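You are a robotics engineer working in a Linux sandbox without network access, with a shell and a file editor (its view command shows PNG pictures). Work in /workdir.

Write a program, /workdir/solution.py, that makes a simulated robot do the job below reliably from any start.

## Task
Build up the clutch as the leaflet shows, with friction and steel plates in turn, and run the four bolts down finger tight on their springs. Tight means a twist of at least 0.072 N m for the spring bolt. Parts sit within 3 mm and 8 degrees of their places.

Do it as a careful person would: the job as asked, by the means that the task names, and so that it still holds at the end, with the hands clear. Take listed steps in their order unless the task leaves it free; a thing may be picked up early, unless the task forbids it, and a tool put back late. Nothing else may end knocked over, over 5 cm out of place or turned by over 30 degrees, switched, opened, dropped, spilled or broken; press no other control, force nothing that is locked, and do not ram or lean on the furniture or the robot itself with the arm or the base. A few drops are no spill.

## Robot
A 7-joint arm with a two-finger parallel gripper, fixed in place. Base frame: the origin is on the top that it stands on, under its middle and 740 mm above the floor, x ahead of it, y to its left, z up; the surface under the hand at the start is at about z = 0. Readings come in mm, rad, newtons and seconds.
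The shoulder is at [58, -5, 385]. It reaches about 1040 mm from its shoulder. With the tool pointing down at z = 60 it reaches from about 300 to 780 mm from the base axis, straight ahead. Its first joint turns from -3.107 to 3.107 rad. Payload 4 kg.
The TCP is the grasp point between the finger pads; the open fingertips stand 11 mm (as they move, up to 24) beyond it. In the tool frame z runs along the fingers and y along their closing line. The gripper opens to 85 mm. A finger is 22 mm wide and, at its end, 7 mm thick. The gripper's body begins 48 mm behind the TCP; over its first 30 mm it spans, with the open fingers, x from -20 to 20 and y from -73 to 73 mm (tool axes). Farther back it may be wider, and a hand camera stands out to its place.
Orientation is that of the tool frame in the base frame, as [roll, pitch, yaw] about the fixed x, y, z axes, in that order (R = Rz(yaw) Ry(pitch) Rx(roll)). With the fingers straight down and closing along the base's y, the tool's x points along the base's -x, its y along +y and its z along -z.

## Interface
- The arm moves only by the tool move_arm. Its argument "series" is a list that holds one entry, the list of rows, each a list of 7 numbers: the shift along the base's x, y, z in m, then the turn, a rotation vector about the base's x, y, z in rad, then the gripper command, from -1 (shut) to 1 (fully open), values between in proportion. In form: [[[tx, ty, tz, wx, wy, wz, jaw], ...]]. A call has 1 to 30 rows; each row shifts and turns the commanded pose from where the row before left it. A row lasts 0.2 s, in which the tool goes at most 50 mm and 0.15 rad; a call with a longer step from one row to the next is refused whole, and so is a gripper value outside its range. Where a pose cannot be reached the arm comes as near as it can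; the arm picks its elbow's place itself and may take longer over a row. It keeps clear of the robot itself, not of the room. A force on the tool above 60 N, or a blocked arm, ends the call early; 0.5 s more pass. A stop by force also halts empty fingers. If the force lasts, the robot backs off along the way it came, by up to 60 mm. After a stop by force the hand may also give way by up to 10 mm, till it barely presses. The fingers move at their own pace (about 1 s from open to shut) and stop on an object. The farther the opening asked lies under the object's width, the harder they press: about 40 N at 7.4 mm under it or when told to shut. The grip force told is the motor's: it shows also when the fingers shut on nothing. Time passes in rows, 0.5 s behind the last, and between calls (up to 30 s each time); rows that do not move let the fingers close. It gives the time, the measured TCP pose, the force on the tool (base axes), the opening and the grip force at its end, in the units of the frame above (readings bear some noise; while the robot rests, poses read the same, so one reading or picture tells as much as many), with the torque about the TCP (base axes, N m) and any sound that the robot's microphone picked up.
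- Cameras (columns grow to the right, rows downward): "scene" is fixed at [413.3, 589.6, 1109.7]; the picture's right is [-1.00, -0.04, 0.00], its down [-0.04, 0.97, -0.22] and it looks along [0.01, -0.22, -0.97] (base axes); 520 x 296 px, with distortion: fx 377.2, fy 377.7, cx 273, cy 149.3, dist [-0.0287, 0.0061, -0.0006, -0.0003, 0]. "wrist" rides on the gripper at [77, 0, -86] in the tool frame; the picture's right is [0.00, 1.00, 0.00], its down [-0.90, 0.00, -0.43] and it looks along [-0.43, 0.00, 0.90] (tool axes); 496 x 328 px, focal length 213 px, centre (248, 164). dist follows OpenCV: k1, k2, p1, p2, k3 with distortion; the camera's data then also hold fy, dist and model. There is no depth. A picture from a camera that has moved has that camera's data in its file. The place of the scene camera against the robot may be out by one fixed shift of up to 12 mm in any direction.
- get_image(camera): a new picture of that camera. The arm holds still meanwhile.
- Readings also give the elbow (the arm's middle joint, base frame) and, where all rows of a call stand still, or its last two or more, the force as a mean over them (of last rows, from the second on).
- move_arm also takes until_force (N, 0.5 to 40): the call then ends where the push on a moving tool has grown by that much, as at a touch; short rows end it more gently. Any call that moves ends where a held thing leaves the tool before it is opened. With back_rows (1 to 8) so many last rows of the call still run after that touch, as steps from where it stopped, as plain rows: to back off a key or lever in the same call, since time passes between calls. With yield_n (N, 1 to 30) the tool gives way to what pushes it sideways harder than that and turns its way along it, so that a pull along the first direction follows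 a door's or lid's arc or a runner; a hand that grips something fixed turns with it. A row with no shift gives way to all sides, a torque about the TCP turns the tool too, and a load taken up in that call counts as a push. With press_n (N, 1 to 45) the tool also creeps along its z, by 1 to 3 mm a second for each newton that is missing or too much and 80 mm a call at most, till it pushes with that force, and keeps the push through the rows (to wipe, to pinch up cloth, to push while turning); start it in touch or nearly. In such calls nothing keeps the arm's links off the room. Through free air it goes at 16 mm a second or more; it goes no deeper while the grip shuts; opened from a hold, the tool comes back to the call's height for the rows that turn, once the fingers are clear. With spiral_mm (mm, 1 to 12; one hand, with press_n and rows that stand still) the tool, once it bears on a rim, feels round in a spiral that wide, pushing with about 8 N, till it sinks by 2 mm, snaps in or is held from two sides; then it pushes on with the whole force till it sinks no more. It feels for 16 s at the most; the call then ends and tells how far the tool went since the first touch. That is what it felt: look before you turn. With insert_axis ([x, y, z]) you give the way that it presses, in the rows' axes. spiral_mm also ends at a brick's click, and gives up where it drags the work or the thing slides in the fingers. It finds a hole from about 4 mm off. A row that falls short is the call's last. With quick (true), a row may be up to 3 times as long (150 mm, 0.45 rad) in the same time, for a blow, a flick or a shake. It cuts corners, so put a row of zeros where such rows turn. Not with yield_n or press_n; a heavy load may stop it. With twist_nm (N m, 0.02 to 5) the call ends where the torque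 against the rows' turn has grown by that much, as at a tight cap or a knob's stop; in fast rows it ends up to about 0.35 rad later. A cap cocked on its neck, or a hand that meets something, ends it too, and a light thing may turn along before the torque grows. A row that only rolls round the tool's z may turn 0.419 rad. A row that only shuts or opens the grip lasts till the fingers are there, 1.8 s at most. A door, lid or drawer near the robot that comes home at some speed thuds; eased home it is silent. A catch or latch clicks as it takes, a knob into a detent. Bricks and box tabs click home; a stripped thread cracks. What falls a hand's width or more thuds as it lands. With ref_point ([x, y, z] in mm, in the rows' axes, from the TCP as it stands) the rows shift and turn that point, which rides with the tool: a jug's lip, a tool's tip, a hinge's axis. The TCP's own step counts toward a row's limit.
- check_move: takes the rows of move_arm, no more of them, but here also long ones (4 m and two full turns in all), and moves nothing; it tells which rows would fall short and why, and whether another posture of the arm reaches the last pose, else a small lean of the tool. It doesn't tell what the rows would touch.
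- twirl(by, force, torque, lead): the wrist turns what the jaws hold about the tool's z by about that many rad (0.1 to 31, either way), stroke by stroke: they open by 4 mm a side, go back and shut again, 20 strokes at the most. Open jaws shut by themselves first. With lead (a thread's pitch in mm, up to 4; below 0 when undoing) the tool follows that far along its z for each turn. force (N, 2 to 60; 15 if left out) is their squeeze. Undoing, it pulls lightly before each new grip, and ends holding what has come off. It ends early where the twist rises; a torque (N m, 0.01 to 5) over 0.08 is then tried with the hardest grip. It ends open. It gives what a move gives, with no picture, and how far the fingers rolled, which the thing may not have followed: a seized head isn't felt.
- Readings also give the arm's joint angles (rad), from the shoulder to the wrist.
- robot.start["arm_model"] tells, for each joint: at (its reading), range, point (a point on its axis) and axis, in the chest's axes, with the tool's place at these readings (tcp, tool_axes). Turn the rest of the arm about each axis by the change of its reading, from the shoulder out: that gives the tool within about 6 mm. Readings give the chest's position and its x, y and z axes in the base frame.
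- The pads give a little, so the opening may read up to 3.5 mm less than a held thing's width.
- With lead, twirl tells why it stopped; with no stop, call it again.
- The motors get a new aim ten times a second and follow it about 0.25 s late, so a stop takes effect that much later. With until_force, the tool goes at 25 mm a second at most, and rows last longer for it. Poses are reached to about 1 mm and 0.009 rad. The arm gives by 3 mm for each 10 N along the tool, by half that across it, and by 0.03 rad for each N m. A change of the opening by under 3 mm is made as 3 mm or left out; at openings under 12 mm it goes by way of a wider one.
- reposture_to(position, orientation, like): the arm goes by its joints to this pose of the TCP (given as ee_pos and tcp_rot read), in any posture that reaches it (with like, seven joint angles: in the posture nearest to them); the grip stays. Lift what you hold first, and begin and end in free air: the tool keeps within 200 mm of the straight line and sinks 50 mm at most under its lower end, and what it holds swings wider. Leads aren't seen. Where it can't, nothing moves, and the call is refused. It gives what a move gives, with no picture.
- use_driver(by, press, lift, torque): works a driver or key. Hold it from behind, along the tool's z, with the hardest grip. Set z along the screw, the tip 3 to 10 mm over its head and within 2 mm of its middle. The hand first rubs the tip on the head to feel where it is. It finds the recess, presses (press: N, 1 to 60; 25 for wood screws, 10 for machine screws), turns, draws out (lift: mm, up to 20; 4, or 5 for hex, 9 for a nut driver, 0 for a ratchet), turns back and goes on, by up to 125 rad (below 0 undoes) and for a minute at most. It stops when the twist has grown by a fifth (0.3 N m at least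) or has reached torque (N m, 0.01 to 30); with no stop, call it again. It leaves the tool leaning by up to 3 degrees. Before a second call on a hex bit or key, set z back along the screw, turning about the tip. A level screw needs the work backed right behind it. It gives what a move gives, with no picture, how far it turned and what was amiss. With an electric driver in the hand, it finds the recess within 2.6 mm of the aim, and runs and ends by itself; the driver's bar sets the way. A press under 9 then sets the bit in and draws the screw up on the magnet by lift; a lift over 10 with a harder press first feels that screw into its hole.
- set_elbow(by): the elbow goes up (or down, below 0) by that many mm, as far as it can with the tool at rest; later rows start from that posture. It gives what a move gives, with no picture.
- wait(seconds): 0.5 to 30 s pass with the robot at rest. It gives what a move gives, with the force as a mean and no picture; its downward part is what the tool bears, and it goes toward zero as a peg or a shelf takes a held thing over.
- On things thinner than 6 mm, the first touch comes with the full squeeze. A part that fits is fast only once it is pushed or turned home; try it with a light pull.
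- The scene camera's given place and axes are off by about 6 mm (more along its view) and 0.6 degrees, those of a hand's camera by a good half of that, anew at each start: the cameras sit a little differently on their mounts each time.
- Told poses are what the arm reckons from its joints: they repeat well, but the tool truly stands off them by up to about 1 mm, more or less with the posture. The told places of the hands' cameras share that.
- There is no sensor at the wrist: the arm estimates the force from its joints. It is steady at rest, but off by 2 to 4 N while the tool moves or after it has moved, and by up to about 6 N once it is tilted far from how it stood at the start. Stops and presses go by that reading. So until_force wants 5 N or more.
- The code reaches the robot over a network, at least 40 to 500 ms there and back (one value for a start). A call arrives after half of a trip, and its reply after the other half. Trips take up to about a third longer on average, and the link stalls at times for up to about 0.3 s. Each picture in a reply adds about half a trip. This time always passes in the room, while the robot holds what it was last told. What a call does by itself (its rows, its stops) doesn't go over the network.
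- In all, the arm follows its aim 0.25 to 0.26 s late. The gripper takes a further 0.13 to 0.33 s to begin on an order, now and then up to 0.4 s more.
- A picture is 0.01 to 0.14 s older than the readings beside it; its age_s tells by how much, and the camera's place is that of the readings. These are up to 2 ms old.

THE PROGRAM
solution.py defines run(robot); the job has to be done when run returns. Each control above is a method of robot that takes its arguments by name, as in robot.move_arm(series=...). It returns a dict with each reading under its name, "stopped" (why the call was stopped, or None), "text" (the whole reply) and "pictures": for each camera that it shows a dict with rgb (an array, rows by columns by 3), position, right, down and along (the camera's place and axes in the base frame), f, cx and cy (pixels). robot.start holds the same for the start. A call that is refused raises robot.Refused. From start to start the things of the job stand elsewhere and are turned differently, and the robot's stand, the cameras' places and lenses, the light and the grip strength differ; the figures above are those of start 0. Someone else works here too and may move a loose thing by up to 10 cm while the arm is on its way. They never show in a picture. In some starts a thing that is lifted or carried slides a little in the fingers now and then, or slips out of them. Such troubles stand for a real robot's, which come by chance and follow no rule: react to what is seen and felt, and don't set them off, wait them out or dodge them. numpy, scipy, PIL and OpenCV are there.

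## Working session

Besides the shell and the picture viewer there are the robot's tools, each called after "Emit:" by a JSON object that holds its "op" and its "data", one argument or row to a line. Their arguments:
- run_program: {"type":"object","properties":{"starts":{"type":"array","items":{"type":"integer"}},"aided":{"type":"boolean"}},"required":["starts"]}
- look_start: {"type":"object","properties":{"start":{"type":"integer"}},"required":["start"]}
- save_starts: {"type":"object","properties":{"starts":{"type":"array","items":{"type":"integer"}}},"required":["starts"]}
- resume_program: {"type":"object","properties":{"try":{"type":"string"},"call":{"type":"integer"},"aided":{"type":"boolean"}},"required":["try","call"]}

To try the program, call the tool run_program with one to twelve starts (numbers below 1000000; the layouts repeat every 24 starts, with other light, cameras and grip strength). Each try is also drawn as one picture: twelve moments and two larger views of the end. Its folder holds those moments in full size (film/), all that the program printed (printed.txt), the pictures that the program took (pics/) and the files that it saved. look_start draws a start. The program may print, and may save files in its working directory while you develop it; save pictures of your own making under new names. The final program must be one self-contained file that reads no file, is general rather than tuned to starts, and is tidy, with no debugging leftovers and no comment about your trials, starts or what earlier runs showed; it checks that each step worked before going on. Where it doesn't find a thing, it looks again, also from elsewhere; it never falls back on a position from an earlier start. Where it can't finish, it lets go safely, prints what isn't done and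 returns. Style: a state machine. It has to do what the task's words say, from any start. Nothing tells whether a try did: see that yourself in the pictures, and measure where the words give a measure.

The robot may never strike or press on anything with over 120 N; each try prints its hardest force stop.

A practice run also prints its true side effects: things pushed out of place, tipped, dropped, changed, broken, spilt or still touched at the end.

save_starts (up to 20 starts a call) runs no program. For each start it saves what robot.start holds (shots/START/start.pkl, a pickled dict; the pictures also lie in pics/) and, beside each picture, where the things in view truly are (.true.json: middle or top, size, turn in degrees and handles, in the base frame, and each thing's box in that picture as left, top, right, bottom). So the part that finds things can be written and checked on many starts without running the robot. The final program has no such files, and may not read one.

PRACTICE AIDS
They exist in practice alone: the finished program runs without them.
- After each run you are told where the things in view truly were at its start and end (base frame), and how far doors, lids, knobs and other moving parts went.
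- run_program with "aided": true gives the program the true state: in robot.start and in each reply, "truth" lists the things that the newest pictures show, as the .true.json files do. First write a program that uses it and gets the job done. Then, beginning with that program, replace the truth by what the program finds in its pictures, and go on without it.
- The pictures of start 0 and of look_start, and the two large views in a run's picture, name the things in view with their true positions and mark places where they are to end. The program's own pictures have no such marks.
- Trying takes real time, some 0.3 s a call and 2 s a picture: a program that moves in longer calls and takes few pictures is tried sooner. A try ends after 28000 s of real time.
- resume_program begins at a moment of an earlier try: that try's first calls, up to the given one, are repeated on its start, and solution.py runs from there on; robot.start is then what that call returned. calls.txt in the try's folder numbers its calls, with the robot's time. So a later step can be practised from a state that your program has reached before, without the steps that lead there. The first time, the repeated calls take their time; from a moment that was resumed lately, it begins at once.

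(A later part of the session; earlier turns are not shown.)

```bash
cd /workdir && ls && wc -l src/*.py && cat src/a_base.py src/b_arm.py
```

```text
build.py
dev1.py
dev2.py
dev3.py
devbase.py
e1.py
e2.py
e3.py
e4.py
exp.py
g1.pkl
g2.pkl
geo.py
known.py
lg.py
lib.py
mock.py
pics
runs
shots
solution.py
src
src_015
start0
sub.py
summ.py
t1.py
t10.py
t11.py
t12.py
t13.py
t14.py
t15.py
t16.py
t17.py
t18.py
t2.py
t3.py
t4.py
t5.py
t6.py
t7.py
t8.py
t9.py
util.py
v
x1.py
   215 src/a_base.py
   297 src/b_arm.py
   347 src/c_vision.py
   165 src/d_shapes.py
   258 src/e_parts.py
   192 src/f_bench.py
   164 src/g_eyes.py
   198 src/h_plan.py
   188 src/i_hand.py
   290 src/j_job.py
  2314 total
"""Builds up the clutch: seven plates, pressure plate, bearing, pin, springs and bolts.

The hand camera is calibrated on the clutch basket, every part is found by fitting its known
shape to pictures, and a state machine takes each part through find, pick, fit and check.
Lengths are in mm and angles in rad, in the robot's base frame unless said otherwise.
"""
import functools
import itertools
from dataclasses import dataclass, field, replace

import cv2
import numpy as np
from scipy import linalg, ndimage, optimize
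from scipy.spatial.transform import Rotation

PI = np.pi
UP = np.array([0.0, 0.0, 1.0])


class Trouble(Exception):
    """A step did not work; the state machine recovers and tries again."""


class NoWay(Trouble):
    """The arm cannot get there."""


class Dropped(Trouble):
    """The held part has left the fingers."""


# ---------------------------------------------------------------------------------------------
# Geometry
# ---------------------------------------------------------------------------------------------

def vec(*values):
    return np.array(values, float)


def unit(v):
    return v / (np.linalg.norm(v, axis=-1, keepdims=True) + 1e-12)


def wrap(angle, period=2 * PI):
    return (angle + period / 2) % period - period / 2


def heading(angle):
    return np.stack([np.cos(angle), np.sin(angle), np.zeros_like(angle, float)], -1)


def bearing_of(v):
    return np.arctan2(v[..., 1], v[..., 0])


def flat_distance(a, b):
    return np.linalg.norm((np.asarray(a)[..., :2] - np.asarray(b)[..., :2]), axis=-1)


def rot(rotvec):
    return Rotation.from_rotvec(rotvec).as_matrix()


def rotvec_of(matrix):
    return Rotation.from_matrix(matrix).as_rotvec()


def rot_z(angle):
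    c, s = np.cos(angle), np.sin(angle)
    return np.array([[c, -s, 0], [s, c, 0], [0, 0, 1.0]])


def rot_y(angle):
    c, s = np.cos(angle), np.sin(angle)
    return np.array([[c, 0, s], [0, 1.0, 0], [-s, 0, c]])


def swing(a, b):
    """The shortest rotation that takes direction a to direction b."""
    axis = np.cross(a, b)
    if np.linalg.norm(axis) < 1e-9:
        return np.eye(3) if a @ b > 0 else rot(PI * unit(np.cross(a, [0.6, 0.8, 0.1])))
    return rot(unit(axis) * np.arctan2(np.linalg.norm(axis), a @ b))


def angle_between(a, b):
    """The angle of the rotation that takes one orientation to the other."""
    return float(np.arccos(np.clip((np.sum(a * b) - 1) / 2, -1, 1)))


def tool_down(yaw):
    """Fingers straight down, with the hand camera looking toward the bearing yaw."""
    return rot_z(yaw) @ np.diag([-1.0, 1.0, -1.0])


@dataclass
class Pose:
    p: np.ndarray
    R: np.ndarray = field(default_factory=lambda: np.eye(3))

    def __call__(self, points):
        return np.asarray(points, float) @ self.R.T + self.p

    def __matmul__(self, other):
        return Pose(self(other.p), self.R @ other.R)

    def local(self, points):
        return (np.asarray(points, float) - self.p) @ self.R

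    def shifted(self, by):
        return Pose(self.p + by, self.R)

    def nudged(self, by):
        """Shifted by the first three numbers and turned in place by the last three."""
        return Pose(self.p + by[:3], rot(by[3:6]) @ self.R)

    def offset_from(self, other):
        return np.r_[self.p - other.p, rotvec_of(self.R @ other.R.T)]

    def turned(self, angle):
        """Turned about its own z."""
        return Pose(self.p, self.R @ rot_z(angle))

    @property
    def inverse(self):
        return Pose(-self.R.T @ self.p, self.R.T)

    @property
    def axis(self):
        return self.R[:, 2]

    @property
    def tilt(self):
        return float(np.arccos(np.clip(self.R[2, 2], -1, 1)))

    @property
    def yaw(self):
        return float(np.arctan2(self.R[1, 0] - self.R[0, 1], self.R[0, 0] + self.R[1, 1]))


def level(x, y, z=0.0, yaw=0.0):
    return Pose(vec(x, y, z), rot_z(yaw))


@dataclass
class Box:
    pose: Pose
    half: tuple

    def distance(self, points):
        d = np.abs(self.pose.local(points)) - self.half
        return np.linalg.norm(np.maximum(d, 0), axis=-1) + np.minimum(d.max(-1), 0)

    def pieces(self):
        return [self.pose(np.array(list(itertools.product((-1, 1), repeat=3))) * self.half)]


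@dataclass
class Tube:
    """A cylinder about its pose's z, from low to high, hollow if it has a bore."""
    pose: Pose
    radius: float
    low: float
    high: float
    bore: float = -1e3

    def distance(self, points):
        q = self.pose.local(points)
        r = np.hypot(q[..., 0], q[..., 1])
        a = np.maximum(r - self.radius, self.bore - r)
        b = np.maximum(q[..., 2] - self.high, self.low - q[..., 2])
        return np.hypot(np.maximum(a, 0), np.maximum(b, 0)) + np.minimum(np.maximum(a, b), 0)

    def pieces(self):
        """The corner points of convex pieces that make it up."""
        turn = heading(np.arange(25) * PI / 12)
        rings = self.pose([r * turn + z * UP for r in (self.radius, max(self.bore, 0))
                           for z in (self.low, self.high)])
        if self.bore < 0:
            return [rings[:2, :24].reshape(-1, 3)]
        return [rings[:, k:k + 2].reshape(-1, 3) for k in range(24)]


@dataclass
class Shrunk:
    solid: object
    by: float

    def distance(self, points):
        return self.solid.distance(points) + self.by


class Clutter:
    """Low things of no known shape: the marked cells of a level grid, up to a height."""

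    def __init__(self, corner, cell, marked, height):
        self.corner, self.cell, self.height = corner, cell, height
        self.gap = cell * (ndimage.distance_transform_edt(~marked) - 0.5 if marked.any()
                           else np.full(marked.shape, 1e3))

    def distance(self, points):
        cells = np.moveaxis((points[..., 1::-1] - self.corner[1::-1]) / self.cell, -1, 0)
        aside = ndimage.map_coordinates(self.gap, cells, order=1, cval=1e3)
        above = points[..., 2] - self.height
        return np.where(above > 0, np.hypot(np.maximum(aside, 0), above), aside)


def clearance(solids, points, radii=0.0, table=True):
    """The least gap between balls and the solids, taken over the points' last axis."""
    gap = points[..., 2] if table else np.full(points.shape[:-1], 1e3)
    for solid in solids:
        gap = np.minimum(gap, solid.distance(points))
    return (gap - radii).min(-1)


# ---------------------------------------------------------------------------------------------
# The arm and its hand
# ---------------------------------------------------------------------------------------------

SHOULDER = vec(60, 0, 385)
UPPER_ARM, FOREARM, WRIST = 420.8, 314.3, 309.5
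JOINT_LOW = vec(-2.9, -2.1, -2.9, 0.28, -2.75, -1.88, -2.8)
JOINT_HIGH = vec(2.9, 2.1, 2.9, 2.42, 2.75, 1.88, 2.8)
STEP_MM, STEP_RAD = 1.0, np.radians(0.5)          # the arm takes its orders in these steps
STAND = [Box(level(15, 47, 82), (108, 176, 22)), Tube(level(15, 0), 112, 0, 70),
         Tube(level(60, 0), 50, 0, 300), Tube(level(-55, 172), 28, 0, 1200)]
BODY_BALLS = np.array(
    [(0, 0, -72, 33), (0, 0, -105, 42), (0, 0, -140, 44), (0, 0, -180, 44), (0, 0, -225, 46),
     (0, 0, -270, 48), (0, 0, -310, 54), (79, 0, -102, 23), (52, 0, -122, 18),
     (-42, 0, -95, 20), (-42, 0, -120, 20), (52, -28, -152, 28), (52, 28, -152, 28)], float)


def finger_reach(opening):
    """How far the fingertips stand beyond the TCP."""
    return float(np.interp(opening, [12, 25, 42, 64, 85], [24.2, 23.9, 22.1, 17.8, 11.0]))


@functools.lru_cache(maxsize=64)
def finger_points(opening):
    """Points on the skin of both fingers, in the tool frame."""
    tip = finger_reach(opening)
    return np.array([(x, side * (opening / 2 + y * np.interp(back, [9, 12, 38], [7, 10.5, 14])), tip - back)
                     for back in (0, 3, 6, 9, 12, 16, 20, 26, 32, 38) for x in np.linspace(-11, 11, 7)
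                     for y in (0, 0.5, 1) for side in (-1, 1)])


def hand_balls(opening):
    """Balls (x, y, z, radius) that cover the hand behind the finger pads."""
    root, half = finger_reach(opening) - 38, opening / 2
    links = [(x, side * y, z, 10) for x in (-8, 8) for side in (-1, 1) for y, z in
             ((half + 9, root - 4), (half + 21, root - 2), (half / 2 + 12, root - 22),
              (half / 2 + 34, root - 18), (half / 2 + 43, -50), (half / 3 + 30, -62))]
    return np.vstack([links, BODY_BALLS])


def posture(pose, swivel=0.0):
    """Both sets of joint angles that reach a pose with the elbow swung aside by swivel."""
    line = pose.p - WRIST * pose.axis - SHOULDER
    span = np.linalg.norm(line)
    if not 200 < span < UPPER_ARM + FOREARM - 1:
        return []
    along = line / span
    above = unit(UP - along * along[2])
    side = vec(along[1], -along[0], 0) / np.hypot(along[0], along[1])
    foot = (span ** 2 + UPPER_ARM ** 2 - FOREARM ** 2) / (2 * span)
    elbow = foot * along + np.sqrt(UPPER_ARM ** 2 - foot ** 2) * (
        np.cos(swivel) * above + np.sin(swivel) * side)
    q1, q2 = np.arctan2(elbow[1], elbow[0]), np.arccos(elbow[2] / UPPER_ARM)
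    frame = rot_z(q1) @ rot_y(q2)
    fore = (line - elbow) @ frame / FOREARM
    q3, q4 = -np.arctan2(fore[1], fore[0]), np.arccos(np.clip(fore[2], -1, 1))
    m = (frame @ rot_z(-q3) @ rot_y(q4)).T @ pose.R
    q5, q6 = -np.arctan2(m[1, 2], m[0, 2]), np.arccos(np.clip(m[2, 2], -1, 1))
    q7 = PI - np.arctan2(m[2, 1], -m[2, 0])
    return [wrap(vec(q1, q2, q3, q4, q5, q6, q7)),
            wrap(vec(q1, q2, q3, q4, q5 + PI, -q6, q7 + PI))]


def postures(pose):
    """Usable joint angles for a pose, each with a cost for how awkward it is, best first."""
    found = []
    for swivel in (0.0, -0.35, 0.35, -0.7, 0.7):
        for q in posture(pose, swivel):
            room = np.minimum(q - JOINT_LOW, JOINT_HIGH - q)
            if room.min() > 0:
                cost = (abs(swivel) + 0.1 * abs(q[4]) + 2 * max(0, 0.25 - abs(q[5]))
                        + 1.5 * np.maximum(0, vec(0.2, 0.2, 0.2, 0.12, 0.6, 0.2, 0.6) - room).sum())
                found.append((cost, q))
    return sorted(found, key=lambda item: item[0])


class Arm:
    """Moves the hand, keeps the latest readings and plans paths round known solids."""

    def __init__(self, robot, solids):
        self.robot, self.solids = robot, solids
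        self.reading = robot.start
        self.jaw = min(1.0, self.opening / 42.5 - 1)
        self.load = None                     # balls that cover the held part, in the tool frame
        model = robot.start["arm_model"]
        chest = Pose(vec(*robot.start["chest position"]), np.array(robot.start["chest axes"]).T)
        self.rest = vec(*model["at"])
        self.pivots = chest(model["point"])
        self.axes = unit(np.array(model["axis"]) @ chest.R.T)
        self.rest_pose = self.pose

    @property
    def pose(self):
        return Pose(vec(*self.reading["ee_pos"]),
                    Rotation.from_euler("xyz", self.reading["tcp_rot"]).as_matrix())

    @property
    def joints(self):
        return vec(*self.reading["joint angles"])

    @property
    def opening(self):
        return float(self.reading["grip_width"])

    @property
    def force(self):
        return vec(*self.reading["contact_force"])

    @property
    def stopped(self):
        return self.reading["stopped"] or ""

    def call(self, control, **arguments):
        try:
            self.reading = getattr(self.robot, control)(**arguments)
        except self.robot.Refused as refusal:
            raise NoWay(f"{control} was refused: {refusal}") from refusal
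        if self.load is not None and "held thing left" in self.stopped:
            self.load = None
            raise Dropped("the part slipped out of the fingers")
        return self.reading

    # -- planning

    def forward(self, joints):
        """TCP places, tool axes, elbows and wrists for rows of joint angles."""
        R, t, marks = np.eye(3), np.zeros(3), []
        for k, (pivot, axis) in enumerate(zip(self.pivots, self.axes)):
            marks.append(R @ pivot + t)
            R = R @ rot(np.outer(joints[:, k] - self.rest[k], axis))
            t = marks[-1] - R @ pivot
        return R @ self.rest_pose.p + t, R @ self.rest_pose.R, marks[3], marks[5]

    def refine(self, q, pose):
        """Moves joint angles of the ideal arm onto the real one's for the same pose."""
        for _ in range(4):
            p, R, _, _ = self.forward(np.vstack([q, q + 1e-4 * np.eye(7)]))
            miss = np.hstack([p - pose.p, 300 * rotvec_of(R @ pose.R.T)])
            slope = (miss[1:] - miss[0]).T / 1e-4
            q = q - slope.T @ np.linalg.solve(slope @ slope.T + 100 * np.eye(6), miss[0])
        return q

    def link_gap(self, joints, solids):
        _, _, elbow, wrist = self.forward(np.atleast_2d(joints))
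        share = np.linspace(0, 1, 8)[:, None, None]
        balls = np.concatenate([elbow + share[:6] * (SHOULDER - elbow),
                                elbow + share * (wrist - elbow)])
        return clearance(solids, balls.reshape(-1, 3), 52.0)

    def hand_gaps(self, p, R, solids, opening=None):
        """The gaps between the hand with its load and the solids, at rows of tool poses."""
        opening = self.opening if opening is None else opening
        tip, half = finger_reach(opening), opening / 2
        balls = [hand_balls(opening),
                 [(0, side * (half + 4), tip - back, 13) for side in (-1, 1) for back in (9, 25)]]
        balls = np.vstack(balls + ([] if self.load is None else [self.load]))
        return clearance(solids, p[:, None] + np.einsum("nij,kj->nki", R, balls[:, :3]), balls[:, 3])

    def way_is_clear(self, marks, solids):
        """Whether straight ways through joint angles keep a gap, which may shrink toward the ends."""
        path = np.vstack([np.linspace(a, b, 3 + int(np.abs(b - a).max() / 0.03))
                          for a, b in zip(marks, marks[1:])])
        p, R, _, _ = self.forward(path)
        gaps = self.hand_gaps(p, R, solids)
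        needed = np.minimum(*(gaps[end] - 3 + 0.15 * np.linalg.norm(p - p[end], axis=1) for end in (0, -1)))
        links = min(18, self.link_gap(path[[0, -1]], solids) - 3)
        return (gaps > np.minimum(needed, 24)).all() and self.link_gap(path, solids) > links

    def choose(self, pose, solids, near):
        """The cost and joint angles of the best posture for a pose, or None."""
        ranked = sorted(((cost + 0.12 * np.abs(q - near).max(), q) for cost, q in postures(pose)),
                        key=lambda item: item[0])
        return next(((cost, q) for cost, q in ranked if self.link_gap(q, solids) > 12), None)

    def raised(self, pose, height, solids, near):
        """Joint angles for a pose above the given one, drawn in or out to be in reach."""
        outward = unit((pose.p - SHOULDER) * [1, 1, 0])
        for shift in (0, -50, 50, -100, 100, -180):
            via = pose.shifted(UP * max(0, height - pose.p[2]) + shift * outward)
            for q in sorted((q for _, q in postures(via)), key=lambda q: np.abs(q - near).sum()):
                if self.link_gap(q, solids) > 12:
                    return self.refine(q, via)
        return None

    def routes(self, pose, goal, solids):
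        """Lists of joint angles that lead to a pose, the lower and more direct ones first."""
        yield [goal]
        for height in (110, 150, 200, 260, 340, 420):
            first = self.raised(self.pose, height, solids, self.joints)
            last = self.raised(pose, height, solids, goal)
            if first is not None and last is not None:
                yield from ([last, goal], [first, goal], [first, last, goal])
                middle = (first + last) / 2
                p, R, _, _ = self.forward(middle[None])
                between = self.raised(Pose(p[0], R[0]), height, solids, middle)
                if between is not None:
                    yield [first, between, last, goal]

    # -- moving

    def travel(self, pose):
        """Goes to a pose in free air by the joints, clear of all that is known."""
        solids = self.solids()
        best = self.choose(pose, solids, self.joints)
        if best is None:
            raise NoWay("a pose is out of reach")
        goal = self.refine(best[1], pose)
        for route in self.routes(pose, goal, solids):
            marks = [self.joints] + route
            if self.way_is_clear(marks, solids):
                for a, b in zip(marks, marks[1:]):
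                    self.follow(a, b, pose if b is goal else None)
                return
        raise NoWay("no clear way to a pose")

    def follow(self, start, end, pose):
        """Runs the joints from start to end, in pieces that keep the tool near a straight line."""
        p, R, _, _ = self.forward(np.linspace(start, end, 9))
        chord = np.linspace(p[0], p[-1], 9)
        if (np.linalg.norm(p - chord, axis=1).max() > 150
                or p[:, 2].min() < min(p[0, 2], p[-1, 2]) - 35):
            self.follow(start, (start + end) / 2, None)
            self.follow((start + end) / 2, end, pose)
            return
        pose = pose or Pose(p[-1], R[-1])
        try:
            self.call("reposture_to", position=pose.p.tolist(), like=end.tolist(),
                      orientation=Rotation.from_matrix(pose.R).as_euler("xyz").tolist())
        except NoWay:
            for via in [Pose(p[k], R[k]) for k in (2, 4, 6)] + [pose]:
                if self.robot.check_move(series=[self.rows_to(via, 45)[:30]]).get("would fall short"):
                    raise
                self.line(via, 45)
        if self.stopped or np.linalg.norm(self.pose.p - pose.p) > 15:
            raise Trouble(f"the arm did not arrive: {self.stopped}")

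    def rows_to(self, pose, pace):
        """Rows of whole steps along the straight line to a pose, pace mm each at most."""
        shift, turn = pose.p - self.pose.p, rotvec_of(pose.R @ self.pose.R.T)
        count = int(np.ceil(max(1, np.linalg.norm(shift) / pace, np.linalg.norm(turn) / 0.13)))
        steps = np.r_[[STEP_MM] * 3, [STEP_RAD] * 3]
        marks = np.round(np.outer(np.arange(count + 1) / count, np.r_[shift, turn]) / steps) * steps
        return [[*(row[:3] / 1000), *row[3:], self.jaw] for row in np.diff(marks, axis=0)]

    def line(self, pose, pace=35.0, touch=None):
        """Goes straight to a pose. With touch it stops at that force and tells if it did."""
        extra = {} if touch is None else {"until_force": touch}
        for _ in range(3):
            rows = self.rows_to(pose, pace)
            self.call("move_arm", series=[rows[:30]], **extra)
            if self.stopped and touch is None:
                raise Trouble(f"a move was stopped: {self.stopped}")
            if self.stopped or np.linalg.norm(self.pose.p - pose.p) < 8:
                return bool(self.stopped)
        raise Trouble("a move fell short")

    def settle(self, pose, pace=35.0):
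        """Goes straight to a pose and trims the last step off the error."""
        for _ in range(3):
            self.call("move_arm", series=[self.rows_to(pose, pace) + self.still(1)])
            if self.stopped:
                raise Trouble(f"a move was stopped: {self.stopped}")
            if (np.abs(self.pose.p - pose.p).max() < 0.7 * STEP_MM
                    and np.abs(rotvec_of(pose.R @ self.pose.R.T)).max() < 0.8 * STEP_RAD):
                return
        if np.linalg.norm(self.pose.p - pose.p) > 4:
            raise Trouble("a move fell short")

    def lower(self, pose, force):
        """Goes down to a pose, or till a touch is felt twice at one height; returns how far short."""
        short = np.inf
        while self.line(pose, 5, touch=force):
            before, short = short, self.pose.p[2] - pose.p[2]
            if short < 1.5 or before - short < 1.5:
                break
        return self.pose.p[2] - pose.p[2]

    def lift(self, height):
        self.line(self.pose.shifted(UP * height))

    def still(self, count):
        return [[0, 0, 0, 0, 0, 0, self.jaw]] * count

    def set_jaws(self, opening):
        self.jaw = float(np.clip(opening / 42.5 - 1, -1, 1))
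        self.call("move_arm", series=[self.still(1)])

    def open_wide(self):
        """Opens the jaws fully, first rising as far as that needs."""
        if self.opening < 80:
            places = self.pose.p + np.outer(np.arange(0, 120, 10), UP)
            gaps = self.hand_gaps(places, np.array([self.pose.R] * len(places)), self.solids(), 85.0)
            if gaps[0] <= 0:
                self.line(Pose(places[(gaps > 0).argmax()], self.pose.R))
            self.set_jaws(85)
```

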